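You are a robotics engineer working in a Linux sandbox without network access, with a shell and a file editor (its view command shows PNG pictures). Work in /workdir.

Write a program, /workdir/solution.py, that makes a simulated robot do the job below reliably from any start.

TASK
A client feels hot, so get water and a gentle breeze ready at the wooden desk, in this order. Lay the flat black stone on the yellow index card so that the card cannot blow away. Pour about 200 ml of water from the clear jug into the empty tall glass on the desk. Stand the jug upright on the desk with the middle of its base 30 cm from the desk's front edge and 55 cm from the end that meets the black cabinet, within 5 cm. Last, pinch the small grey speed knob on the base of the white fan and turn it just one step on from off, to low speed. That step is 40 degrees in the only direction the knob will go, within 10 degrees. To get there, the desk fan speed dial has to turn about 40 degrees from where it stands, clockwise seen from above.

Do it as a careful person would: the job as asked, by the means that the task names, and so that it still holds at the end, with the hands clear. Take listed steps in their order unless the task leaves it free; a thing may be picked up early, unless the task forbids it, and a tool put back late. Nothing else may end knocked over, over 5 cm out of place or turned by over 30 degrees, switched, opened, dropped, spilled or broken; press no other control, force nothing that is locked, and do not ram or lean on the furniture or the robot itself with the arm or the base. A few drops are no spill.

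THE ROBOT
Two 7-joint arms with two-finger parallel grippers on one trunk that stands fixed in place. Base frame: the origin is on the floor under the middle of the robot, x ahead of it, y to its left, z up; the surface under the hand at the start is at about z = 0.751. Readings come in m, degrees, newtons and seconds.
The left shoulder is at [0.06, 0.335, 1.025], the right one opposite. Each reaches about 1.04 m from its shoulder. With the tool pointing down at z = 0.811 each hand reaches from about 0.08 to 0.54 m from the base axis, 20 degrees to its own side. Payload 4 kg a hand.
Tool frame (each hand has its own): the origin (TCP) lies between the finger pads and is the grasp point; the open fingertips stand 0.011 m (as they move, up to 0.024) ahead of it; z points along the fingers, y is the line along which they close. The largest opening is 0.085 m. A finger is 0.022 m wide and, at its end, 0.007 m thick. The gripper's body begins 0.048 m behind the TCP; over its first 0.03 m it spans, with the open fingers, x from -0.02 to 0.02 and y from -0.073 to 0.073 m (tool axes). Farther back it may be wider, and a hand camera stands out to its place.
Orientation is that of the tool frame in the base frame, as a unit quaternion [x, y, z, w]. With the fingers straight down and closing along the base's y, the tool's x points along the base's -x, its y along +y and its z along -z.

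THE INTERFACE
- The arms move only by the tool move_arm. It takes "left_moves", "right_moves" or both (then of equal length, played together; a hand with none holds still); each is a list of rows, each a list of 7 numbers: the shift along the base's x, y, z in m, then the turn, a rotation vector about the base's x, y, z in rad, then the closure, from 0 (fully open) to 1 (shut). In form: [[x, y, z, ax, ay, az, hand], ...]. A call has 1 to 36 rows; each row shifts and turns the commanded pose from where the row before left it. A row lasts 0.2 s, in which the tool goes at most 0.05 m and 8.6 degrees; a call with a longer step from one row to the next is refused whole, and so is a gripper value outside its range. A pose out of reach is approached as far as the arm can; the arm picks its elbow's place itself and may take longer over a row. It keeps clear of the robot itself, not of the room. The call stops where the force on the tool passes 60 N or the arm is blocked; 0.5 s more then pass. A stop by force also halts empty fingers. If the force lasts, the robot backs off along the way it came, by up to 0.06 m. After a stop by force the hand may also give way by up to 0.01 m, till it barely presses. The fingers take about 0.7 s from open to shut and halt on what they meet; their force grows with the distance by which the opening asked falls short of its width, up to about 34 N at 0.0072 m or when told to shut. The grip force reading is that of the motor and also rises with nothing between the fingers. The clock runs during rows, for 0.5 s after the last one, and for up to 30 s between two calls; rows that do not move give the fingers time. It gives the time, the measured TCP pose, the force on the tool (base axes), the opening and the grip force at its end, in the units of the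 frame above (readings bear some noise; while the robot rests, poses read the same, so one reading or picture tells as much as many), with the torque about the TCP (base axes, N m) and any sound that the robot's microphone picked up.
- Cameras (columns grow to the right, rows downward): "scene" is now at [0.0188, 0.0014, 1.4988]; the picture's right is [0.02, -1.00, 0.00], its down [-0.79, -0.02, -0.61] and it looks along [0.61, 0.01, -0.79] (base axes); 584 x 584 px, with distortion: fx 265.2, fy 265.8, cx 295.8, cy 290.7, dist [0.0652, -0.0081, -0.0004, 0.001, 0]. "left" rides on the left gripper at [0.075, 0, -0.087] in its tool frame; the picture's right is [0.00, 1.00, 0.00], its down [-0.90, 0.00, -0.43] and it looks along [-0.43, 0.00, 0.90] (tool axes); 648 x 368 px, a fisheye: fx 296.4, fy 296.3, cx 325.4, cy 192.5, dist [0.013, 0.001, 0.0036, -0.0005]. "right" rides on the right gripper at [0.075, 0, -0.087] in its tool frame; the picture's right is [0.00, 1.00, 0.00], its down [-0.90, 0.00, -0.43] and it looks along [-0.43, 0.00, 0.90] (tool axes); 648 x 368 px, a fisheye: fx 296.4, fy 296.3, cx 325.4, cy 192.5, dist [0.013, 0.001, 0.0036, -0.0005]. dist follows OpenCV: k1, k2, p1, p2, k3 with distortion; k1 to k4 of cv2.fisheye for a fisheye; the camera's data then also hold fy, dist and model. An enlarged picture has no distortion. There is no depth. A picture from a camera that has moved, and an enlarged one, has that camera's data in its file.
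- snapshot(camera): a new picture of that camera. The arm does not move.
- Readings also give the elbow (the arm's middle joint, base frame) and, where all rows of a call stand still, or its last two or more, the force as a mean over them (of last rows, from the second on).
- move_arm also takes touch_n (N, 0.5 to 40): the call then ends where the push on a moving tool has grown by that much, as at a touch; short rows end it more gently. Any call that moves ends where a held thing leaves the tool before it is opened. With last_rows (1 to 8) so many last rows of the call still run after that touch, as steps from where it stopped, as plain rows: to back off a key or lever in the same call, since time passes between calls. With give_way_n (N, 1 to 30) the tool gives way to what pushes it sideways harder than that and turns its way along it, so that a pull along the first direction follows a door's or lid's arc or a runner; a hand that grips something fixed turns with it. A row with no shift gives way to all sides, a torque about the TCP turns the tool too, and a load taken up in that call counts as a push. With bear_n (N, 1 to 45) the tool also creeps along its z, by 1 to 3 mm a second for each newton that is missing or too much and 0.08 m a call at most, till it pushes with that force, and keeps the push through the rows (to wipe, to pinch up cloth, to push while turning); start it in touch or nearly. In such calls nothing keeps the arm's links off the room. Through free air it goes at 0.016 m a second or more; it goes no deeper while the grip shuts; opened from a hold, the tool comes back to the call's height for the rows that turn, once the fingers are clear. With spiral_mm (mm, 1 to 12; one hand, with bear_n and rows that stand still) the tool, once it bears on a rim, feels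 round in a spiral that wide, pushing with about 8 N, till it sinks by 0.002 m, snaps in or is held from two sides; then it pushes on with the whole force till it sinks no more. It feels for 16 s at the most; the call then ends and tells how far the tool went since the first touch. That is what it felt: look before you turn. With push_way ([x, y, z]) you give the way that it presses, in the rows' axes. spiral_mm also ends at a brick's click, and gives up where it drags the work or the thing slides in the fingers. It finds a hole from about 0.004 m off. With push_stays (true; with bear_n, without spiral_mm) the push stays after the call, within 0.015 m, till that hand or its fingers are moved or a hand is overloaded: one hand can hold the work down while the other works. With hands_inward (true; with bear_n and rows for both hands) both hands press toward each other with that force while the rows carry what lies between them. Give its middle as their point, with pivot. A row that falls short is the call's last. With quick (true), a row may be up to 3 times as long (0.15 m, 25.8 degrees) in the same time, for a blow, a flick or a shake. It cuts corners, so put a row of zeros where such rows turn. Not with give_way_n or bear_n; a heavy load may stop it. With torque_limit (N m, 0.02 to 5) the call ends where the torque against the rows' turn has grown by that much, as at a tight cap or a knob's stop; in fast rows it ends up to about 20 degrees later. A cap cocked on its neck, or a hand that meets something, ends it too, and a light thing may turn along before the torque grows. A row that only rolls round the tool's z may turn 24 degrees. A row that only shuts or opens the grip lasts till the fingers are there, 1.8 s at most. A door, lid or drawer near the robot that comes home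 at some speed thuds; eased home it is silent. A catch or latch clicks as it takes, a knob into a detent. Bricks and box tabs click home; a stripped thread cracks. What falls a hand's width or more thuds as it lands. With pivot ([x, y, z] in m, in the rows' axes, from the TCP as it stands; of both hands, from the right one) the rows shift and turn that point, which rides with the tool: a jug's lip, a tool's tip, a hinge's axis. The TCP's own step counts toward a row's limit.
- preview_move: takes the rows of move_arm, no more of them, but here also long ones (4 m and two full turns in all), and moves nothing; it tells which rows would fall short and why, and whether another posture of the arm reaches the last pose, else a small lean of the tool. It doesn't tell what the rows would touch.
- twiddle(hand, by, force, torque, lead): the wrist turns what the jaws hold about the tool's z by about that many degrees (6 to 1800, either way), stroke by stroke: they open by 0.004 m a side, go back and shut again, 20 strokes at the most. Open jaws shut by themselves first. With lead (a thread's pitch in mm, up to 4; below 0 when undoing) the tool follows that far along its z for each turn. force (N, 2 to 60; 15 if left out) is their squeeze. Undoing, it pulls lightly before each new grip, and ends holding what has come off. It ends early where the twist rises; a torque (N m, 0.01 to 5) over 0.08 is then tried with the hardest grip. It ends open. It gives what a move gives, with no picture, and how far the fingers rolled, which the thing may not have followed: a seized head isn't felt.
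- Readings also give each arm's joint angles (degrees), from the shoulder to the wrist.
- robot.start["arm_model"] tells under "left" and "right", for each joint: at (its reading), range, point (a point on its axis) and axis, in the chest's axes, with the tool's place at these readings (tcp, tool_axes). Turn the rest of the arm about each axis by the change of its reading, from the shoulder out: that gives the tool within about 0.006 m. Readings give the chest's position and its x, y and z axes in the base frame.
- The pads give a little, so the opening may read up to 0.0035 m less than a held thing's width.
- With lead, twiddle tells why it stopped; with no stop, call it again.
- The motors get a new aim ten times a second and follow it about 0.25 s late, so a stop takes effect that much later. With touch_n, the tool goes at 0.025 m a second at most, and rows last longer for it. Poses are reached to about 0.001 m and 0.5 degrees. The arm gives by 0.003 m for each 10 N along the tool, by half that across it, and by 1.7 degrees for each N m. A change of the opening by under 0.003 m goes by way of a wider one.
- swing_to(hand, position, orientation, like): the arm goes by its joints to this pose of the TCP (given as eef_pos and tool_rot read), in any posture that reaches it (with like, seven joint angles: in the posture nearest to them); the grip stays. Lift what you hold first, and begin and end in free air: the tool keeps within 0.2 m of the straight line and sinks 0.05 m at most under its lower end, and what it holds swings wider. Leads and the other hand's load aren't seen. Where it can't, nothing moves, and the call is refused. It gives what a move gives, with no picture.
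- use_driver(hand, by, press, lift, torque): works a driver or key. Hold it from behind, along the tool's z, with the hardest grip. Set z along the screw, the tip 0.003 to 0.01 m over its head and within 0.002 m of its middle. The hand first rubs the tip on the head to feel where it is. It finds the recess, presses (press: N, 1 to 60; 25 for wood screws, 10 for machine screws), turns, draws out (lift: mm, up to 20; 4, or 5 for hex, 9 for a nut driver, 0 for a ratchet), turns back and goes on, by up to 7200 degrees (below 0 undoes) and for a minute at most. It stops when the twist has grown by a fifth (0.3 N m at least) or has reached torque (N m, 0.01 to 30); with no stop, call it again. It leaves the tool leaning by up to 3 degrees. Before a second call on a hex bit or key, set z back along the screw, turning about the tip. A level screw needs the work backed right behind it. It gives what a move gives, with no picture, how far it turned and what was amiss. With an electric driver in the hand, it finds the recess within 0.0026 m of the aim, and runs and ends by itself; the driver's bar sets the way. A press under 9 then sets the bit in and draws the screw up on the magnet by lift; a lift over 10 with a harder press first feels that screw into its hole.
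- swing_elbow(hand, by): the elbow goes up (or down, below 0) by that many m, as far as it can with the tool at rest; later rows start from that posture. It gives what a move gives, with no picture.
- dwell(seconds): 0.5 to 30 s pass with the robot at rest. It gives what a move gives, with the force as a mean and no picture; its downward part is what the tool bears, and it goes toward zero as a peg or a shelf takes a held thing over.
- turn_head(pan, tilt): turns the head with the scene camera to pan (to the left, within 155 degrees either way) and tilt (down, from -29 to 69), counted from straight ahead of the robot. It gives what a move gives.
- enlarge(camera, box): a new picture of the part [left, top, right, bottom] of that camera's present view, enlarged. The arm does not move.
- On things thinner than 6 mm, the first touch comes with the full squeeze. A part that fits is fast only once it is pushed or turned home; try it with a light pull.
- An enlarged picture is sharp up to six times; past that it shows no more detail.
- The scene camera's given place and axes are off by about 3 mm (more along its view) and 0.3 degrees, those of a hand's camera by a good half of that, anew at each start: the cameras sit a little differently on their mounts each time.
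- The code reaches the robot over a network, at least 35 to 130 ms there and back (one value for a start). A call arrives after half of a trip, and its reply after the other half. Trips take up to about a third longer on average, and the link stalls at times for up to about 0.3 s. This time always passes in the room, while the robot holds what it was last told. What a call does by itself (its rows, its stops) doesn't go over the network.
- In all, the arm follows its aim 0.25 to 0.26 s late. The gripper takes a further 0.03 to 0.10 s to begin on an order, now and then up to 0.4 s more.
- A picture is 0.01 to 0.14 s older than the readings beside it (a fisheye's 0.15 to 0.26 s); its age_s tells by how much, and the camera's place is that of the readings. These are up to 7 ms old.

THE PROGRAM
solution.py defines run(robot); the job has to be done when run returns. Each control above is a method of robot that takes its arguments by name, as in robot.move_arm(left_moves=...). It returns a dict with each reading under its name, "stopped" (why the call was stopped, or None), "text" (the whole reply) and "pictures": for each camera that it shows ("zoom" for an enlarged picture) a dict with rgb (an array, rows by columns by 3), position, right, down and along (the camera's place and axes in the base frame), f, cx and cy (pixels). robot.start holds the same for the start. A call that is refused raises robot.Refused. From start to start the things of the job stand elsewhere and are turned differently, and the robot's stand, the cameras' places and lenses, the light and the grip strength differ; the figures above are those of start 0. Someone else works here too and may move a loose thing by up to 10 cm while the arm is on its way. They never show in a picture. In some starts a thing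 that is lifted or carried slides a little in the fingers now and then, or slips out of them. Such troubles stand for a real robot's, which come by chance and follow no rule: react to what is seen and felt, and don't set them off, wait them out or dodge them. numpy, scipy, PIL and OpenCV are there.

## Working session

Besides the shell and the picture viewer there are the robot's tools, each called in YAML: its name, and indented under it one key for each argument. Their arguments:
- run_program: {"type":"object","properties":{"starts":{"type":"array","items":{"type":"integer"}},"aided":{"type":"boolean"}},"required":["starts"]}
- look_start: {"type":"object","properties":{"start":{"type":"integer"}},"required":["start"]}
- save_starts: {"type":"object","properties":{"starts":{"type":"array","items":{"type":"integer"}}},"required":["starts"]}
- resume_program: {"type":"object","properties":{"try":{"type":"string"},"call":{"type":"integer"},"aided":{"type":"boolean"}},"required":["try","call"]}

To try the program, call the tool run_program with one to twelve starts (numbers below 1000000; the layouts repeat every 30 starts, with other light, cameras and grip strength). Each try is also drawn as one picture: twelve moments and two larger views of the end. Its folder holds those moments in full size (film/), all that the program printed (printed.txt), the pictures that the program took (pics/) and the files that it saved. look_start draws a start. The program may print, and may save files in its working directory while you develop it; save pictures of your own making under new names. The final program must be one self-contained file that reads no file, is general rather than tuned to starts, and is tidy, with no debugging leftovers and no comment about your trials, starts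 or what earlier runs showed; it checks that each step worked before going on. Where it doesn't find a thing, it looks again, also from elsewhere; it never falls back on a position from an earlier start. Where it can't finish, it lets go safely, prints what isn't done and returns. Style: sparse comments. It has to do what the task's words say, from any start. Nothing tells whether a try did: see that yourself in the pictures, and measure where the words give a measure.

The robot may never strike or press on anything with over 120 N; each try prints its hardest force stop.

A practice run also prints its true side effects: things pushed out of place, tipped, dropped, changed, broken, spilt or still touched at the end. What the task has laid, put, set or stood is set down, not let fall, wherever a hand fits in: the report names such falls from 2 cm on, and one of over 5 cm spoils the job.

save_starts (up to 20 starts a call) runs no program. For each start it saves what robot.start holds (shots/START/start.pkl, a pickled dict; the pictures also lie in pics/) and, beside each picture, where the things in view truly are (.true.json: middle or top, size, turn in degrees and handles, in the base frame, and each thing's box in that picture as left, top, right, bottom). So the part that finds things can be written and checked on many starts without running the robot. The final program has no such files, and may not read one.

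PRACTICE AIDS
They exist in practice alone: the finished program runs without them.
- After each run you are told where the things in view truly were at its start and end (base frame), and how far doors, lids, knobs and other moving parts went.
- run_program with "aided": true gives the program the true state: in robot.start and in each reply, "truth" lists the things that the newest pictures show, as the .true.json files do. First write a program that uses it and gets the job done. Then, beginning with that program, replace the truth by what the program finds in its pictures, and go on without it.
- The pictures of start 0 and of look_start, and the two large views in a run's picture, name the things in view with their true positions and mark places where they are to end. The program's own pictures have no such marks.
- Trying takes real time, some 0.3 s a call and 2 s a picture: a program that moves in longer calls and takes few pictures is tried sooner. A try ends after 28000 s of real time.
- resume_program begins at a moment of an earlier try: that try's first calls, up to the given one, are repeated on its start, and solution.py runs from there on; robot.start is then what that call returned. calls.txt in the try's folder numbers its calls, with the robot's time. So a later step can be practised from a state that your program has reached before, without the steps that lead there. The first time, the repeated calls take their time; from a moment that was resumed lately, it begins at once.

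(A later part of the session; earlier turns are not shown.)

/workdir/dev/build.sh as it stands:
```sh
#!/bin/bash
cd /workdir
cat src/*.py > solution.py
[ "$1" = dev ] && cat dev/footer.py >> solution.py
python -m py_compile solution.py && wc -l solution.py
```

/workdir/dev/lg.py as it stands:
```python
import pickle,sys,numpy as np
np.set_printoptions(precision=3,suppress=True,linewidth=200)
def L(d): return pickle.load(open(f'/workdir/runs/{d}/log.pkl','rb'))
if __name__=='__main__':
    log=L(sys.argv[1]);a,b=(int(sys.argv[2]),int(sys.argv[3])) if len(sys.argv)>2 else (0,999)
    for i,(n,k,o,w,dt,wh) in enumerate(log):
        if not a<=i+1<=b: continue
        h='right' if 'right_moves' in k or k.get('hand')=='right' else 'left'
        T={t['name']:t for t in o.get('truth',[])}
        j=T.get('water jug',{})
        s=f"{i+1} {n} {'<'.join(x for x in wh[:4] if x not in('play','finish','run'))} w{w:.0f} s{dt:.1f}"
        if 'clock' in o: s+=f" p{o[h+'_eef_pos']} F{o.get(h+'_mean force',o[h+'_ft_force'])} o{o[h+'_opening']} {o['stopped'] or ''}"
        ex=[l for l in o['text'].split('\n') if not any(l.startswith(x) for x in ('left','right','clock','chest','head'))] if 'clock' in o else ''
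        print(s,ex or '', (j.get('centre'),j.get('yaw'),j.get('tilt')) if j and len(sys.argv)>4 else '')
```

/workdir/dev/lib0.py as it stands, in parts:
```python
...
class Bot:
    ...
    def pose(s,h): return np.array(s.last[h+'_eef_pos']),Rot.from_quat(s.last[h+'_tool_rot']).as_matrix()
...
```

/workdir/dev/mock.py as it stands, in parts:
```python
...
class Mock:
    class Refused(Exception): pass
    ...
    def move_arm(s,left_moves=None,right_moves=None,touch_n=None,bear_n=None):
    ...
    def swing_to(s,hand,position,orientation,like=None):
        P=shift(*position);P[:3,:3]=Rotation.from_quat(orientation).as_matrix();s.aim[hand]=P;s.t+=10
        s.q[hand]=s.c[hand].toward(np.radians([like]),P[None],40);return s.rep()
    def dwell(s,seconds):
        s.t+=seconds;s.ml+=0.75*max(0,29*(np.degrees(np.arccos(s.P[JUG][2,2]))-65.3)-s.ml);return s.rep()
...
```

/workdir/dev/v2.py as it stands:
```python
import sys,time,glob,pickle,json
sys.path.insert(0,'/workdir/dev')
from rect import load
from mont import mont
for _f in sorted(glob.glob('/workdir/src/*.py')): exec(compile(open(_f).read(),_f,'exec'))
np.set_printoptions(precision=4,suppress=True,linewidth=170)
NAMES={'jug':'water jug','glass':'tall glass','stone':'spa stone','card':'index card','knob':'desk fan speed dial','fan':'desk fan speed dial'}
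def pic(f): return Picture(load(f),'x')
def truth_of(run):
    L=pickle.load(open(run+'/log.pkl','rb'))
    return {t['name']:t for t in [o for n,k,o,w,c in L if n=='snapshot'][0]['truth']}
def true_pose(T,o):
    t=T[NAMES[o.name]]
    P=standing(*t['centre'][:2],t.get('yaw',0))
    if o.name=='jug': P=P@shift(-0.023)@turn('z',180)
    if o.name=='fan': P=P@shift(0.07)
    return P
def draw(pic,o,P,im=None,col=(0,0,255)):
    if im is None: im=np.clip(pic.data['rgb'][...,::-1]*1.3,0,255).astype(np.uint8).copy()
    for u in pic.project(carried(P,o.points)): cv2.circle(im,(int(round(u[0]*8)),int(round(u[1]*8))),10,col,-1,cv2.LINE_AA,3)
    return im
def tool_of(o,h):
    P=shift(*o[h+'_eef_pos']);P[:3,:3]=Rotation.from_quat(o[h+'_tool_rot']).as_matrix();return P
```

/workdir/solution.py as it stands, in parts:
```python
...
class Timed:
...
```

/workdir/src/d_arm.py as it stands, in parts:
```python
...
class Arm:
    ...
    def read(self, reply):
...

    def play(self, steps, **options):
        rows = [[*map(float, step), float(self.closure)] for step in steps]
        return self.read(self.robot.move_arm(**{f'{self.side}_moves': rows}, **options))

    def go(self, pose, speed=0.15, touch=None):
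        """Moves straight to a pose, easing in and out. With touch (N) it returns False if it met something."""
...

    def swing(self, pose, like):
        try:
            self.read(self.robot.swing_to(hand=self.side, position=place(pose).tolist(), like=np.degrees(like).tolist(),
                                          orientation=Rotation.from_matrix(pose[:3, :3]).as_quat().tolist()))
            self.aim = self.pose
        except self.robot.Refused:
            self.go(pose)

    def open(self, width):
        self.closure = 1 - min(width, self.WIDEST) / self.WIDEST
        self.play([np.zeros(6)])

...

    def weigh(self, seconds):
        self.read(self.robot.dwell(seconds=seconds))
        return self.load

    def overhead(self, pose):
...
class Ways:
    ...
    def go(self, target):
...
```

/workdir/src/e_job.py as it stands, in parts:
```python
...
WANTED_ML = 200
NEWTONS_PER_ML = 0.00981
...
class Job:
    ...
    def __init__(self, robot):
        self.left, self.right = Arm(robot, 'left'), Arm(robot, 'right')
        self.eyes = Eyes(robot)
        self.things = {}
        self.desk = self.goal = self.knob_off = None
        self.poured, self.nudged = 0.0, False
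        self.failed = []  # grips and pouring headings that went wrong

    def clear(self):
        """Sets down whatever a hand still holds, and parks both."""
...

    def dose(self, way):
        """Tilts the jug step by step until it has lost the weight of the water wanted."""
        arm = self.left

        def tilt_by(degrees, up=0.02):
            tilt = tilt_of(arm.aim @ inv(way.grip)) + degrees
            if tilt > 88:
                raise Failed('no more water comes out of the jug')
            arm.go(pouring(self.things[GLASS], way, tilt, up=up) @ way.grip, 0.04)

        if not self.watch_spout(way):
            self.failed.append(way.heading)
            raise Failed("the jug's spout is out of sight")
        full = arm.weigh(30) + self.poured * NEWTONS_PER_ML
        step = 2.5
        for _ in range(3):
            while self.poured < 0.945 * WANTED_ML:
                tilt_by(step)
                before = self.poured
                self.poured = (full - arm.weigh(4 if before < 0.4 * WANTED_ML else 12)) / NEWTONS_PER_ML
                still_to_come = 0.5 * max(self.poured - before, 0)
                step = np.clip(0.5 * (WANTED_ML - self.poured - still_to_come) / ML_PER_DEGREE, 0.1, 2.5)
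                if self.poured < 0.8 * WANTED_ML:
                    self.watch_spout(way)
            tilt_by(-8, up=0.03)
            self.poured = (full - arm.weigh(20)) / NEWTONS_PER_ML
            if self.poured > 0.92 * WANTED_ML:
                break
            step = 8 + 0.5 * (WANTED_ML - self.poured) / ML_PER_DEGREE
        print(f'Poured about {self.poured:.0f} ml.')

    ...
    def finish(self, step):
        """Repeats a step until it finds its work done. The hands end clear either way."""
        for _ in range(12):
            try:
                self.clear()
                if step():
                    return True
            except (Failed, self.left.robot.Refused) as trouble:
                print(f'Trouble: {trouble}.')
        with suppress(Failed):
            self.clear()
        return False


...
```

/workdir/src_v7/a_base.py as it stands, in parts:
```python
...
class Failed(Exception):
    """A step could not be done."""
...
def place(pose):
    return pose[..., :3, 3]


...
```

```bash
cd /workdir/dev; for d in 123450 990008 420011; do grep -n "move the jug\|felt lean" ../runs/024_start$d/debug.txt | cut -c1-190 | head -5; python inhand.py 024_start$d | cut -c1-165 | awk '/ o0.0 /{c++} c<2' | tail -9; done; cat rims.py | head -40
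```

```text
16:[95] move the jug 1.47 price 1.27 [ 0.    0.    0.    0.44  0.    0.07  0.    0.   -0.  ] rise=0.00 height=0.04 drag [-0.173  0.   ] target [0.41  0.167] -160
18:[106]   felt lean [-4.  3.] foot [0.663 0.059 0.794] False
20:[109]   felt lean [-3.  5.] foot [0.416 0.164 0.799] True
024_start123450
  46 carry      o0.0 tool-rot [0. 0. 0.] tcp in jug [-426.  188.   64.] lean fwd/side [ 0. -0.] foot -0 F0.0 T [-0.01  0.02  0.  ] g21.5
16:[100] move the jug 1.35 price 1.09 [ 0.    0.    0.    0.43  0.    0.27  0.    0.   -0.  ] rise=0.00 height=0.04 drag [-0.098  0.082] target [0.65  0.097] -120
18:[112]   felt lean [-12.  -3.] foot [0.717 0.069 0.789] False
20:[114]   felt lean [-13.  -7.] foot [0.635 0.102 0.815] False
22:[116]   felt lean [-13.  -6.] foot [0.592 0.093 0.809] True
 282 pinch      o15.7 tool-rot [ 5. -8.  1.] tcp in jug [-102.   -3.  133.] lean fwd/side [16. -3.] foot 55 F-12.0 T [ 0.28 -0.06  0.95] g38.1
 284 carry      o15.7 tool-rot [ 4. -5.  1.] tcp in jug [-102.   -3.  132.] lean fwd/side [23.  1.] foot 42 F-12.6 T [ 0.29 -0.06  0.86] g38.0
 285 pinch      o15.7 tool-rot [ 4. -5.  1.] tcp in jug [-103.   -2.  133.] lean fwd/side [23.  1.] foot 42 F-12.8 T [ 0.2  -0.1   0.81] g38.0
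 287 set_down   o15.7 tool-rot [ 5. -6.  0.] tcp in jug [-102.   -3.  133.] lean fwd/side [23. -1.] foot 43 F-13.9 T [ 0.19 -0.08  0.78] g37.9
 288 set_down   o15.7 tool-rot [ 5. -8.  0.] tcp in jug [-102.   -3.  133.] lean fwd/side [23. -3.] foot -2 F-13.6 T [ 0.18 -0.02  0.76] g37.5
 289 set_down   o16.0 tool-rot [ 2. -7. -8.] tcp in jug [-102.   -3.  133.] lean fwd/side [12. -2.] foot -1 F-2.6 T [-0.27 -0.07 -0.87] g37.5
 290 set_down   o16.3 tool-rot [-0. -6. -8.] tcp in jug [-102.   -2.  133.] lean fwd/side [ 0. -0.] foot -0 F5.5 T [-0.28 -0.02 -0.64] g37.6
 291 let_go     o16.3 tool-rot [-0. -6. -8.] tcp in jug [-102.   -2.  133.] lean fwd/side [ 0. -0.] foot -0 F5.1 T [-0.41 -0.16 -0.75] g37.7
 292 let_go     o16.3 tool-rot [-0. -6. -8.] tcp in jug [-102.   -2.  133.] lean fwd/side [ 0. -0.] foot -0 F-2.9 T [-0.19  0.06 -0.65] g38.0
16:[100] move the jug 1.91 price 1.18 [0.   0.   0.   0.41 0.   0.72 0.   0.   0.21] rise=0.00 height=0.04 drag [-0.262 -0.095] target [ 0.645 -0.01 ] -160
18:[112]   felt lean [1. 8.] foot [ 0.688 -0.045  0.791] False
20:[114]   felt lean [1. 8.] foot [ 0.644 -0.011  0.804] True
024_start420011
  46 carry      o0.0 tool-rot [0. 0. 0.] tcp in jug [447. -39.  63.] lean fwd/side [ 0. -0.] foot -0 F0.3 T [-0.03  0.03  0.03] g16.2
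from inhand import *
import os
for d in sorted(os.listdir('../runs')):
    if d[:3] not in sys.argv[1:]: continue
    try: log=L(d)
    except Exception: continue
    H0=None;rows=[]
    def flush():
        if H0 is None or len(rows)<2: return
        G=inv(H0);site=np.degrees(np.arctan2(G[1,3],G[0,3]));z=G[:3,2]
        if np.hypot(*G[:2,3])>0.07: return
        rad=np.array([np.cos(np.radians(site)),np.sin(np.radians(site)),0]);tan=np.cross([0,0,1],rad)
        side=np.sign(z@tan);to='spout ' if side*site<0 else 'handle'
        s=f"{d} {i0:3d} x{x0:.2f} site{site:5.0f} to {to} p{np.degrees(np.arcsin(-z[2])):.0f} z{G[2,3]*1000:.0f} g{g0:.0f} o{o0*1000:.0f} drag{dr:.2f} "
        for (H,foot,F,o) in (rows[0],rows[len(rows)//2],rows[-1]) if False else [r for r in rows if r[1]>0.005][:1]+rows[-1:]:
            G1=inv(H);rv=Rotation.from_matrix(G1[:3,:3]@G[:3,:3].T).as_rotvec(degrees=True)
            s+=f"| sag{-rv@tan*-1:4.0f} swing{rv@rad*side:4.0f} yaw{rv[2]*side:4.0f} z{G1[2,3]*1000:.0f} foot{foot*1000:3.0f} F{-F:3.0f}"
        print(s)
    for i,r in enumerate(log):
        k,o=r[1],r[2]
        m=k.get('left_moves')
        if m is None or len(r)<6: continue
        if m[-1][6]!=1 or o['left_opening']>0.04 or 'set_down' in r[5] or 'clear' in r[5]:
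            flush();H0=None;rows=[];continue
        j={t['name']:t for t in o['truth']}.get('water jug')
        if j is None or 'dose' in r[5]: continue
        J,c=jug_true(j);T=tool(o);H=inv(T)@J
        if H0 is None:
            if 'pinch' not in r[5] or 'take' not in r[5]: continue
            H0=H;i0=i+1;x0=T[0,3];g0=o['left_gripper_force'];o0=o['left_opening'];dr=0;continue
        if 'take' in r[5]: dr=max(dr,norm(np.array(m)[:,:2].sum(0)))
        rows.append((H,carried(J,ring(0.058,0))[:,2].min()-DESK,o['left_ft_force'][2],o['left_opening']))
```

```bash
cd /workdir/dev; cat > st.py <<'E'
from inhand import *
d=sys.argv[1];a,b=int(sys.argv[2]),int(sys.argv[3]);log=L(d)
for i in range(a-1,b):
    n,k,o,w,dt,wh=log[i]
    if 'clock' not in o: continue
    T={t['name']:t for t in o.get('truth',[])};s=T.get('spa stone',{});c=T.get('index card',{})
    print(i+1,n,wh[1:4],o['left_eef_pos'],'o',o['left_opening'],'F',o['left_ft_force'],'stone',s.get('centre'),s.get('yaw'),s.get('tilt'),'card',c.get('centre'),(o['stopped'] or '')[:60])
E
python st.py 024_start123450 41 48; echo; python st.py 024_start990008 41 52; echo; python st.py 024_start420011 41 48; grep -h "the stone" ../runs/024_start{123450,990008,420011}/debug.txt | cut -c1-170; grep -l "left the tool" ../runs/*/printed.txt | wc -l; ls ../runs | wc -l
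```

```text
41 move_arm ['open', 'pinch', 'take'] [0.2983, 0.3421, 0.7772] o 0.0556 F [-1.0, -0.5, 3.5] stone [0.298, 0.343, 0.761] -53.0 0 card [0.651, 0.24, 0.752] 
42 move_arm ['go', 'take', 'lay_stone'] [0.2986, 0.3416, 0.786] o 0.0556 F [0.9, -1.1, -1.4] stone [0.299, 0.342, 0.77] -53.0 0 card [0.651, 0.24, 0.752] 
43 move_arm ['go', 'take', 'lay_stone'] [0.2985, 0.3415, 0.7859] o 0.0556 F [0.1, -1.1, -0.4] stone [0.298, 0.342, 0.77] -53.0 0 card [0.651, 0.24, 0.752] 
44 move_arm ['go', 'take', 'lay_stone'] [0.2987, 0.3425, 0.8148] o 0.0556 F [0.2, -0.2, -1.1] stone [0.299, 0.343, 0.799] -53.0 0 card [0.651, 0.24, 0.752] 
45 move_arm ['open', 'pinch', 'check_hold'] [0.2989, 0.3424, 0.8147] o 0.0556 F [-0.3, -0.6, -1.1] stone [0.299, 0.343, 0.799] -53.0 0 card [0.651, 0.24, 0.752] 
46 move_arm ['go', 'carry', 'lay_stone'] [0.4293, 0.3035, 0.8152] o 0.0 F [-0.8, -0.3, 0.0] stone [0.425, 0.305, 0.761] 23.0 0 card [0.651, 0.24, 0.752] stopped in row 29 (left hand): the held thing left the tool;
47 move_arm ['open', 'holds', 'clear'] [0.4292, 0.3036, 0.8151] o 0.0 F [-0.2, 0.5, 0.0] stone [0.425, 0.305, 0.761] 23.0 0 card [0.651, 0.24, 0.752] 
48 move_arm ['give_way', 'let_go', 'clear'] [0.4293, 0.3036, 0.8151] o 0.0 F [0.2, 0.5, 0.2] stone [0.425, 0.305, 0.761] 23.0 0 card [0.651, 0.24, 0.752] 

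41 move_arm ['open', 'pinch', 'take'] [0.3297, 0.2606, 0.7741] o 0.0563 F [-0.2, 0.7, 0.5] stone [0.331, 0.26, 0.761] -38.0 0 card [0.553, 0.237, 0.752] 
42 move_arm ['go', 'take', 'lay_stone'] [0.3296, 0.2601, 0.7849] o 0.0563 F [-0.4, 0.7, -1.2] stone [0.331, 0.26, 0.772] -38.0 0 card [0.553, 0.237, 0.752] 
43 move_arm ['go', 'take', 'lay_stone'] [0.3294, 0.2601, 0.7847] o 0.0563 F [0.1, -0.1, -1.7] stone [0.331, 0.26, 0.771] -38.0 0 card [0.553, 0.237, 0.752] 
44 move_arm ['go', 'take', 'lay_stone'] [0.3289, 0.2596, 0.814] o 0.0563 F [-0.7, -0.5, -1.1] stone [0.33, 0.259, 0.801] -38.0 0 card [0.553, 0.237, 0.752] 
45 move_arm ['open', 'pinch', 'check_hold'] [0.3289, 0.2597, 0.8139] o 0.0563 F [-0.5, -0.3, -1.4] stone [0.33, 0.259, 0.801] -38.0 0 card [0.553, 0.237, 0.752] 
46 move_arm ['go', 'carry', 'lay_stone'] [0.477, 0.2483, 0.8141] o 0.0001 F [0.1, -0.1, -1.2] stone [0.482, 0.244, 0.761] 48.0 10 card [0.563, 0.241, 0.756] stopped in row 30 (left hand): the held thing left the tool;
47 move_arm ['open', 'holds', 'clear'] [0.4766, 0.2482, 0.8139] o 0.0001 F [-0.3, -0.5, 0.3] stone [0.482, 0.244, 0.761] 48.0 11 card [0.563, 0.241, 0.756] 
48 move_arm ['give_way', 'let_go', 'clear'] [0.4767, 0.2483, 0.8139] o 0.0001 F [-0.1, -0.2, 0.0] stone [0.482, 0.244, 0.761] 48.0 11 card [0.563, 0.241, 0.756] 
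49 move_arm ['open', 'let_go', 'clear'] [0.4767, 0.2482, 0.8139] o 0.0359 F [0.6, -0.7, 0.4] stone [0.482, 0.244, 0.761] 48.0 11 card [0.563, 0.241, 0.756] 
50 move_arm ['give_way', 'let_go', 'clear'] [0.4767, 0.2482, 0.8139] o 0.0359 F [-1.7, 0.4, 0.0] stone [0.482, 0.244, 0.761] 48.0 11 card [0.563, 0.241, 0.756] 
51 move_arm ['go', 'let_go', 'clear'] [0.4777, 0.2481, 0.824] o 0.0359 F [0.1, -0.9, 0.2] stone [0.482, 0.244, 0.761] 48.0 11 card [0.563, 0.241, 0.756] 
52 move_arm ['give_way', 'let_go', 'clear'] [0.4775, 0.2481, 0.8237] o 0.0359 F [0.3, -0.5, -0.2] stone [0.482, 0.244, 0.761] 48.0 11 card [0.563, 0.241, 0.756] 

41 move_arm ['open', 'pinch', 'take'] [0.3768, 0.3405, 0.774] o 0.0555 F [-0.2, 0.5, -0.1] stone [0.373, 0.342, 0.761] 147.0 1 card [0.609, 0.166, 0.752] 
42 move_arm ['go', 'take', 'lay_stone'] [0.3771, 0.3407, 0.7828] o 0.0555 F [0.3, 0.2, -0.2] stone [0.374, 0.342, 0.77] 147.0 1 card [0.609, 0.166, 0.752] 
43 move_arm ['go', 'take', 'lay_stone'] [0.3774, 0.3407, 0.7836] o 0.0555 F [-0.2, -0.6, -1.3] stone [0.374, 0.342, 0.771] 147.0 1 card [0.609, 0.166, 0.752] 
44 move_arm ['go', 'take', 'lay_stone'] [0.3761, 0.3404, 0.8138] o 0.0555 F [0.2, 0.5, -1.2] stone [0.373, 0.342, 0.801] 147.0 1 card [0.609, 0.166, 0.752] 
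45 move_arm ['open', 'pinch', 'check_hold'] [0.3761, 0.3405, 0.8136] o 0.0555 F [-0.3, -0.1, -1.4] stone [0.373, 0.342, 0.8] 147.0 1 card [0.609, 0.166, 0.752] 
46 move_arm ['go', 'carry', 'lay_stone'] [0.5243, 0.2303, 0.8139] o 0.0 F [-0.8, -0.1, 0.3] stone [0.508, 0.228, 0.761] 145.0 0 card [0.609, 0.166, 0.752] stopped in row 15 (left hand): the held thing left the tool;
47 move_arm ['open', 'holds', 'clear'] [0.5241, 0.2308, 0.8141] o 0.0 F [0.8, -0.5, 1.0] stone [0.508, 0.228, 0.761] 145.0 0 card [0.609, 0.166, 0.752] 
48 move_arm ['give_way', 'let_go', 'clear'] [0.5241, 0.2308, 0.8141] o 0.0 F [0.2, -0.2, 0.2] stone [0.508, 0.228, 0.761] 145.0 0 card [0.609, 0.166, 0.752] 
[34] lay the stone on the card 0.79 price 0.5 [ 0.    0.31  0.    0.45  0.    0.    0.    0.   -0.  ] rise=0.00 height=0.04 drag [0. 0.] target [0.649 0.241] 58
[45] set the stone down 0.22 price 0.09 [ 0.    0.    0.    0.35  0.    0.    0.    0.1  -0.  ] rise=0.00 height=0.04 target [0.653 0.234] -82
[61] lay the stone on the card 0.27 price 0.07 [ 0.    0.    0.    0.44  0.    0.    0.    0.   -0.  ] rise=0.00 height=0.04 drag [0. 0.] target [0.649 0.241] -141
[72] set the stone down 0.19 price 0.04 [ 0.    0.    0.    0.39  0.    0.    0.    0.   -0.  ] rise=0.00 height=0.04 target [0.649 0.241] -121
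[34] lay the stone on the card 0.46 price 0.08 [ 0.    0.42  0.    0.45  0.    0.    0.    0.   -0.  ] rise=0.00 height=0.04 drag [0. 0.] target [0.554 0.244] -162
[45] set the stone down 0.26 price 0.05 [ 0.    0.13  0.    0.43  0.    0.    0.    0.   -0.  ] rise=0.00 height=0.04 target [0.554 0.244] -102
[66] lay the stone on the card 0.25 price 0.06 [ 0.    0.    0.    0.44  0.    0.    0.    0.   -0.  ] rise=0.00 height=0.04 drag [0. 0.] target [0.575 0.246] 46
[77] set the stone down 0.18 price 0.03 [ 0.    0.    0.    0.38  0.    0.    0.    0.   -0.  ] rise=0.00 height=0.04 target [0.575 0.246] 26
[34] lay the stone on the card 0.27 price 0.08 [ 0.    0.07  0.    0.44  0.    0.    0.    0.   -0.  ] rise=0.00 height=0.04 drag [0. 0.] target [0.608 0.169] 143
[45] set the stone down 0.19 price 0.04 [ 0.    0.    0.    0.38  0.    0.    0.    0.   -0.  ] rise=0.00 height=0.04 target [0.608 0.169] 123
[66] lay the stone on the card 0.25 price 0.05 [ 0.    0.    0.    0.44  0.    0.    0.    0.   -0.  ] rise=0.00 height=0.04 drag [0. 0.] target [0.608 0.169] 143
[77] set the stone down 0.18 price 0.03 [ 0.    0.    0.    0.38  0.    0.    0.    0.   -0.  ] rise=0.00 height=0.04 target [0.608 0.169] 143
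10
147
```

```bash
cd /workdir; python - <<'E'
p='src/d_arm.py';s=open(p).read()
def rep(a,b):
    global s
    assert s.count(a)==1,a
    s=s.replace(a,b)
rep('''    def play(self, steps, **options):
        rows = [[*map(float, step), float(self.closure)] for step in steps]
        return self.read(self.robot.move_arm(**{f'{self.side}_moves': rows}, **options))
''','''    def order(self, control, **arguments):
        """Calls a control. A refusal may come halfway through a move, so the arm's place is then read anew."""
        try:
            return self.read(control(**arguments))
        except self.robot.Refused:
            self.read(self.robot.dwell(seconds=0.5))
            self.aim = self.pose
            raise

    def play(self, steps, **options):
        rows = [[*map(float, step), float(self.closure)] for step in steps]
        return self.order(self.robot.move_arm, **{f'{self.side}_moves': rows}, **options)
''')
rep('''            self.read(self.robot.swing_to(hand=self.side, position=place(pose).tolist(), like=np.degrees(like).tolist(),
                                          orientation=Rotation.from_matrix(pose[:3, :3]).as_quat().tolist()))
''','''            self.order(self.robot.swing_to, hand=self.side, position=place(pose).tolist(),
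                       orientation=Rotation.from_matrix(pose[:3, :3]).as_quat().tolist(), like=np.degrees(like).tolist())
''')
rep('''    def weigh(self, seconds):
        self.read(self.robot.dwell(seconds=seconds))
        return self.load
''','''    def weigh(self, rests):
        """The mean load over so many short rests."""
        loads = []
        for _ in range(rests + 2):
            with suppress(self.robot.Refused):
                self.read(self.robot.dwell(seconds=4))
                loads.append(self.load)
            if len(loads) == rests:
                return np.mean(loads)
        raise Failed('the load cannot be read')
''')
open(p,'w').write(s)
p='src/e_job.py';s=open(p).read()
rep("self.desk = self.goal = self.knob_off = None","self.desk = self.goal = self.knob_off = self.full = None")
rep('''        full = arm.weigh(30) + self.poured * NEWTONS_PER_ML
        step = 2.5
''','''        self.measure_poured(7)
        step = 2.5
''')
rep("self.poured = (full - arm.weigh(4 if before < 0.4 * WANTED_ML else 12)) / NEWTONS_PER_ML","self.measure_poured(1 if before < 0.4 * WANTED_ML else 3)")
rep("self.poured = (full - arm.weigh(20)) / NEWTONS_PER_ML","self.measure_poured(5)")
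rep('''    def dose(self, way):''','''    def measure_poured(self, rests):
        """Counts from the jug's very first weight, so that no water is missed when a pour is taken up again."""
        load = self.left.weigh(rests)
        if self.full is None:
            self.full = load
        self.poured = (self.full - load) / NEWTONS_PER_ML

    def dose(self, way):''')
rep('''        with suppress(Failed):
            self.clear()''','''        with suppress(Failed, self.left.robot.Refused):
            self.clear()''')
open(p,'w').write(s)
E
awk 'length>120 {print FILENAME": "FNR}' src/*.py; grep -n "dwell\|weigh\|Refused" dev/mock.py
```

```text
src/d_arm.py: 126
14:    class Refused(Exception): pass
60:    def dwell(s,seconds):
```

```bash
cd /workdir; python - <<'E'
p='src/d_arm.py';s=open(p).read()
a=s[s.index("    def swing(self, pose, like):"):s.index("            self.aim = self.pose\n        except self.robot.Refused:\n            self.go(pose)")]
s=s.replace(a,'''    def swing(self, pose, like):
        orientation = Rotation.from_matrix(pose[:3, :3]).as_quat()
        try:
            self.order(self.robot.swing_to, hand=self.side, position=place(pose).tolist(),
                       orientation=orientation.tolist(), like=np.degrees(like).tolist())
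''')
open(p,'w').write(s)
E
awk 'length>120 {print FILENAME": "FNR}' src/*.py
cat > dev/inject.py <<'E'


_get = Timed.__getattr__
DONE = set()
def _broken(s, n):
    f = _get(s, n)
    def g(**k):
        fr = sys._getframe(1); where = []; job = None
        while fr:
            where.append(fr.f_code.co_name)
            if isinstance(fr.f_locals.get('self'), Job): job = fr.f_locals['self']
            fr = fr.f_back
        tag = None
        if n == 'dwell' and 'weigh' in where and job.poured > 20: tag = 'dwell'
        if n == 'move_arm' and 'tilt_by' in where and job.poured > 60: tag = 'tilt'
        if n == 'swing_to' and k['hand'] == 'right' and 'set_fan' in where: tag = 'swing'
        if n == 'move_arm' and where[3:5] == ['carry', 'lay_stone']: tag = 'stone'
        if n == 'move_arm' and where[3:6] == ['carry', 'put_jug', 'pour'] and job.poured > 180: tag = 'jug'
        if tag is None or tag in DONE: return f(**k)
        DONE.add(tag); print('inject', tag, len(s.log))
        if n == 'move_arm': k['left_moves'] = k['left_moves'][:len(k['left_moves']) // 2 + 1]
        f(**k)
        raise s.Refused('injected break')
    return g
Timed.__getattr__ = _broken
E
bash dev/build.sh dev; cd dev; timeout 300 python mock.py 0 2>&1 | tail -4; cd ..; cat dev/inject.py >> solution.py; python -m py_compile solution.py
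```

```text
1302 solution.py
0 stone[0.3  0.34]-54 card[0.65 0.24]118 jug[0.82 0.05]-9 glass[0.29 0.02]56
Poured about 192 ml.
All done.
   lay:0.6 set:0.2 move:1.5 (site -105 spout p60 drag 0.17) set:0.6 pour:0.4 pour:0.2[h-200 p20] set:0.1 reach:0.2 | ml 192 goal 0.005 card 0.186 stone 0.242 [-0. -0.] worst 0.000 sim 434 cpu 21
```

run_program:
  starts: [360010,777783,48]
  aided: true

```text
start 360010: the program ran to its end; ended at 958 s after 425 calls; force stops 0; side effects: none; picture: runs/025_start360010/film.png
truly, at the start (base frame, m): spa stone middle [0.295, 0.103, 0.761], turned -106.0 degrees; index card middle [0.629, 0.232, 0.752], turned 21.0 degrees; water jug middle [0.756, 0.001, 0.856], turned 0.0 degrees; tall glass middle [0.258, -0.212, 0.83], turned 161.0 degrees; desk top [0.72, 0.297, 0.751], turned -90.0 degrees; desk fan speed dial middle [0.765, -0.26, 0.798], turned to 0.0 degrees (shut 0.0, open 120.0); tissue middle [0.56, -0.335, 0.805]; desk fan vanes middle [0.793, -0.26, 1.016], turned to 0.0 degrees (shut 0.0, open 180.0); open tissue box middle [0.555, -0.335, 0.786], turned -87.0 degrees; glass coaster middle [0.54, -0.15, 0.755], turned -90.0 degrees
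truly, at the end (base frame, m): spa stone middle [0.632, 0.231, 0.763], turned -86.0 degrees; index card middle [0.629, 0.232, 0.752], turned 21.0 degrees; water jug middle [0.525, 0.055, 0.856], turned 23.0 degrees; tall glass middle [0.258, -0.212, 0.83], turned 161.0 degrees; desk top [0.72, 0.297, 0.751], turned -90.0 degrees; desk fan speed dial middle [0.765, -0.26, 0.798], turned to 43.5 degrees (shut 0.0, open 120.0)
truly, parts that move: desk fan speed dial turns from 0 (shut) to 120 (open) degrees: 0 at the start, 0 to 43.5 on the way, 43.5 at the end; desk fan vanes turns from 0 (shut) to 180 (open) degrees: 0 at the start, 0 to 20251.8 on the way, 20251.8 at the end; rating slider slides from 0 (shut) to 200 (open) mm: 140 at the start, 140 to 140 on the way, 140 at the end; metronome catch slides from 0 (shut) to 28 (open) mm: 28 at the start, 28 to 28 on the way, 28 at the end; metronome rod turns from -34 (shut) to 34 (open) degrees: -0 at the start, -0 to -0 on the way, -0 at the end; metronome weight slides from -30 (shut) to 28 (open) mm: -0 at the start, -0 to -0 on the way, -0 at the end; winding key turns from 0 (shut) to 360 (open) degrees: 0 at the start, 0 to 0 on the way, 0 at the end; dial turns from 0 (shut) to 355 (open) degrees: 0 at the start, 0 to 0 on the way, 0 at the end
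inject stone 45
Trouble: injected break.
inject tilt 176
Trouble: injected break.
inject dwell 227
Poured about 209 ml.
inject jug 333
Trouble: injected break.
inject swing 407
All done.
cpu 48.01964549 clock 957.4

start 777783: the program ran to its end; ended at 982 s after 442 calls; force stops 0; side effects: none; picture: runs/025_start777783/film.png
truly, at the start (base frame, m): spa stone middle [0.399, 0.259, 0.761], turned 55.0 degrees; index card middle [0.463, 0.053, 0.752], turned -179.0 degrees; water jug middle [0.617, 0.12, 0.856], turned -87.0 degrees; tall glass middle [0.301, -0.241, 0.83], turned -180.0 degrees; desk top [0.72, 0.297, 0.751], turned -90.0 degrees; desk fan speed dial middle [0.765, -0.26, 0.798], turned to 0.0 degrees (shut 0.0, open 120.0); tissue middle [0.56, -0.335, 0.805]; desk fan vanes middle [0.793, -0.26, 1.016], turned to 0.0 degrees (shut 0.0, open 180.0); open tissue box middle [0.555, -0.335, 0.786], turned -87.0 degrees
truly, at the end (base frame, m): spa stone middle [0.407, 0.051, 0.764], turned 92.0 degrees; index card middle [0.424, 0.053, 0.756], turned 179.0 degrees; water jug middle [0.522, 0.054, 0.857], turned 122.0 degrees; tall glass middle [0.301, -0.241, 0.83], turned -180.0 degrees; desk top [0.72, 0.297, 0.751], turned -90.0 degrees; desk fan speed dial middle [0.765, -0.26, 0.798], turned to 42.2 degrees (shut 0.0, open 120.0)
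truly, parts that move: desk fan speed dial turns from 0 (shut) to 120 (open) degrees: 0 at the start, 0 to 42.2 on the way, 42.2 at the end; desk fan vanes turns from 0 (shut) to 180 (open) degrees: 0 at the start, 0 to 18683.7 on the way, 18683.7 at the end; metronome weight slides from -30 (shut) to 28 (open) mm: -0 at the start, -0 to -0 on the way, -0 at the end; metronome catch slides from 0 (shut) to 28 (open) mm: 28 at the start, 28 to 28 on the way, 28 at the end; metronome rod turns from -34 (shut) to 34 (open) degrees: -0 at the start, -0 to -0 on the way, -0 at the end; rating slider slides from 0 (shut) to 200 (open) mm: 140 at the start, 140 to 140 on the way, 140 at the end; dial turns from 0 (shut) to 355 (open) degrees: 0 at the start, 0 to 0 on the way, 0 at the end; winding key turns from 0 (shut) to 360 (open) degrees: 0 at the start, 0 to 0 on the way, 0 at the end
inject stone 72
Trouble: injected break.
Trouble: the left arm was stopped: stopped in row 28 (left hand): the held thing left the tool; the commanded pose is now the measured one.
inject dwell 217
inject tilt 220
Trouble: injected break.
Poured about 210 ml.
inject jug 354
Trouble: injected break.
inject swing 424
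All done.
cpu 60.428887276 clock 981.2

start 48: the program ran to its end; ended at 1137 s after 489 calls; force stops 0; side effects: none; picture: runs/025_start48/film.png
truly, at the start (base frame, m): spa stone middle [0.344, -0.015, 0.761], turned 125.0 degrees; index card middle [0.656, 0.082, 0.752], turned -119.0 degrees; water jug middle [0.844, 0.048, 0.856], turned -154.0 degrees; tall glass middle [0.474, -0.244, 0.83], turned -173.0 degrees; desk top [0.77, 0.297, 0.751], turned -90.0 degrees; desk fan speed dial middle [0.815, -0.26, 0.798], turned to 0.0 degrees (shut 0.0, open 120.0); tissue middle [0.61, -0.335, 0.805]
truly, at the end (base frame, m): spa stone middle [0.659, 0.086, 0.763], turned 119.0 degrees; index card middle [0.656, 0.082, 0.752], turned -119.0 degrees; water jug middle [0.554, 0.044, 0.856], turned 16.0 degrees; tall glass middle [0.474, -0.244, 0.83], turned -173.0 degrees; desk top [0.77, 0.297, 0.751], turned -90.0 degrees; desk fan speed dial middle [0.815, -0.26, 0.798], turned to 42.4 degrees (shut 0.0, open 120.0)
truly, parts that move: desk fan speed dial turns from 0 (shut) to 120 (open) degrees: 0 at the start, 0 to 42.4 on the way, 42.4 at the end; metronome catch slides from 0 (shut) to 28 (open) mm: 28 at the start, 28 to 28 on the way, 28 at the end; metronome rod turns from -34 (shut) to 34 (open) degrees: -0 at the start, -0 to -0 on the way, -0 at the end; winding key turns from 0 (shut) to 360 (open) degrees: 0 at the start, 0 to 0 on the way, 0 at the end; rating slider slides from 0 (shut) to 200 (open) mm: 140 at the start, 140 to 140 on the way, 140 at the end; dial turns from 0 (shut) to 355 (open) degrees: 0 at the start, 0 to 0 on the way, 0 at the end; desk fan vanes turns from 0 (shut) to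 180 (open) degrees: 0 at the start, 0 to 20074.8 on the way, 20074.8 at the end; metronome weight slides from -30 (shut) to 28 (open) mm: -0 at the start, -0 to -0 on the way, -0 at the end
inject stone 45
Trouble: injected break.
inject dwell 219
inject tilt 222
Trouble: injected break.
Poured about 199 ml.
inject jug 387
Trouble: injected break.
inject swing 471
All done.
cpu 66.76443601 clock 1136.5
```

View /workdir/runs/025_start777783/film.png

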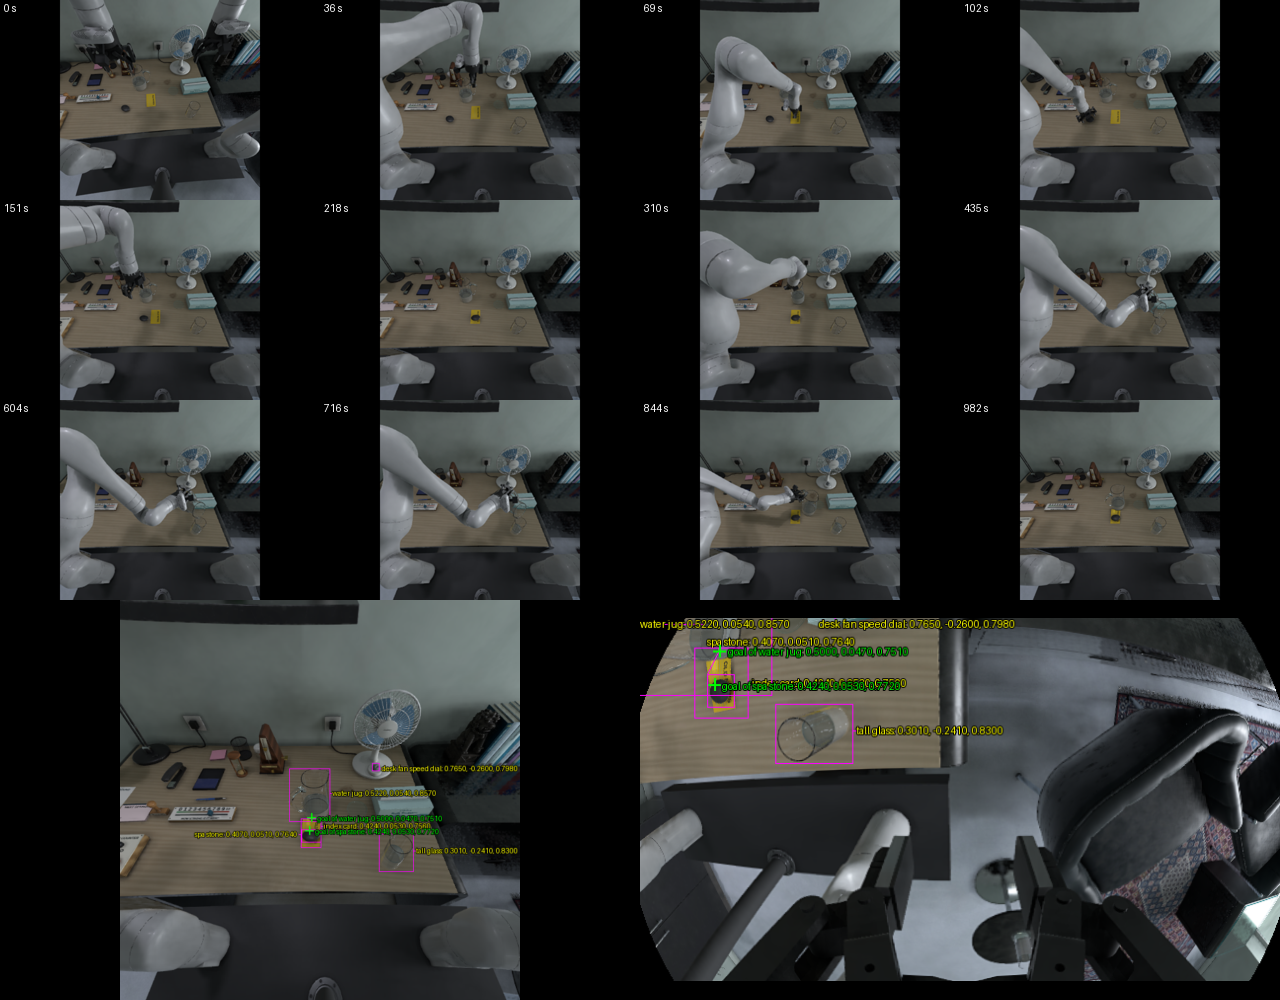

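```bash
cd /workdir/dev; python - <<'E'
from inhand import *
for d in ('025_start360010','025_start777783','025_start48'):
    log=L(d);D=[-o['left_mean force'][2] for n,k,o,w,dt,wh in log if n=='dwell' and 'weigh' in wh]
    print(d,'first',np.mean(D[:7]).round(3),'last',np.mean(D[-5:]).round(3),round((np.mean(D[:7])-np.mean(D[-5:]))/0.00981),'longest wall',round(max(c[3] for c in log)))
log=L('025_start777783');last=None
for i,(n,k,o,w,dt,wh) in enumerate(log):
    T={t['name']:t for t in o.get('truth',[])};c=T.get('index card');j=T.get('water jug',{})
    if c and (last is None or norm(np.array(c['centre'])-last)>0.0015): print(i+1,wh[1:5],c['centre'],c.get('size'),j.get('centre'),j.get('tilt'));last=np.array(c['centre'])
E
python inhand.py 025_start777783 | cut -c1-165 | grep -B6 -A1 " o0.0 " | sed -n 1,24p
```

```text
025_start360010 first 15.216 last 13.17 209 longest wall 69
025_start777783 first 15.166 last 13.108 210 longest wall 71
025_start48 first 15.203 last 13.252 199 longest wall 78
1 ['order', 'play', 'go', 'park'] [0.463, 0.053, 0.752] [0.127, 0.076, 0.002] [0.617, 0.12, 0.856] 0
42 ['order', 'play', 'wipe', 'nudge_card'] [0.443, 0.052, 0.752] [0.127, 0.076, 0.002] [0.617, 0.12, 0.856] 0
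48 ['order', 'play', 'wipe', 'nudge_card'] [0.429, 0.053, 0.753] [0.127, 0.076, 0.002] [0.617, 0.12, 0.856] 0
54 ['order', 'play', 'wipe', 'nudge_card'] [0.423, 0.053, 0.753] [0.127, 0.076, 0.002] [0.617, 0.12, 0.856] 0
404 ['order', 'play', 'go', 'set_down'] [0.424, 0.053, 0.756] [0.127, 0.076, 0.002] [0.52, 0.053, 0.858] 1
```

```bash
cd /workdir; cp -r src src_v8; bash dev/build.sh; awk 'length>120' solution.py; grep -n "pickle\|truth\|open('\|dbg\|inject" solution.py; python -m pyflakes solution.py 2>&1 | head; tail -12 solution.py; md5sum solution.py
```

```text
1242 solution.py
python3.13: No module named pyflakes


def run(robot):
    job = Job(robot)
    steps = [(job.survey, 'looking over the desk'), (job.lay_stone, 'laying the stone on the card'),
             (job.pour, 'pouring the water'), (job.stand_jug, 'standing the jug in its place'),
             (job.set_fan, 'setting the fan to low')]
    for index, (step, _) in enumerate(steps):
        if not job.finish(step):
            print('Not done:', '; '.join(name for _, name in steps[index:]))
            return
    print('All done.')
d32ca463988d65968daf3e9743a6c37a  solution.py
```

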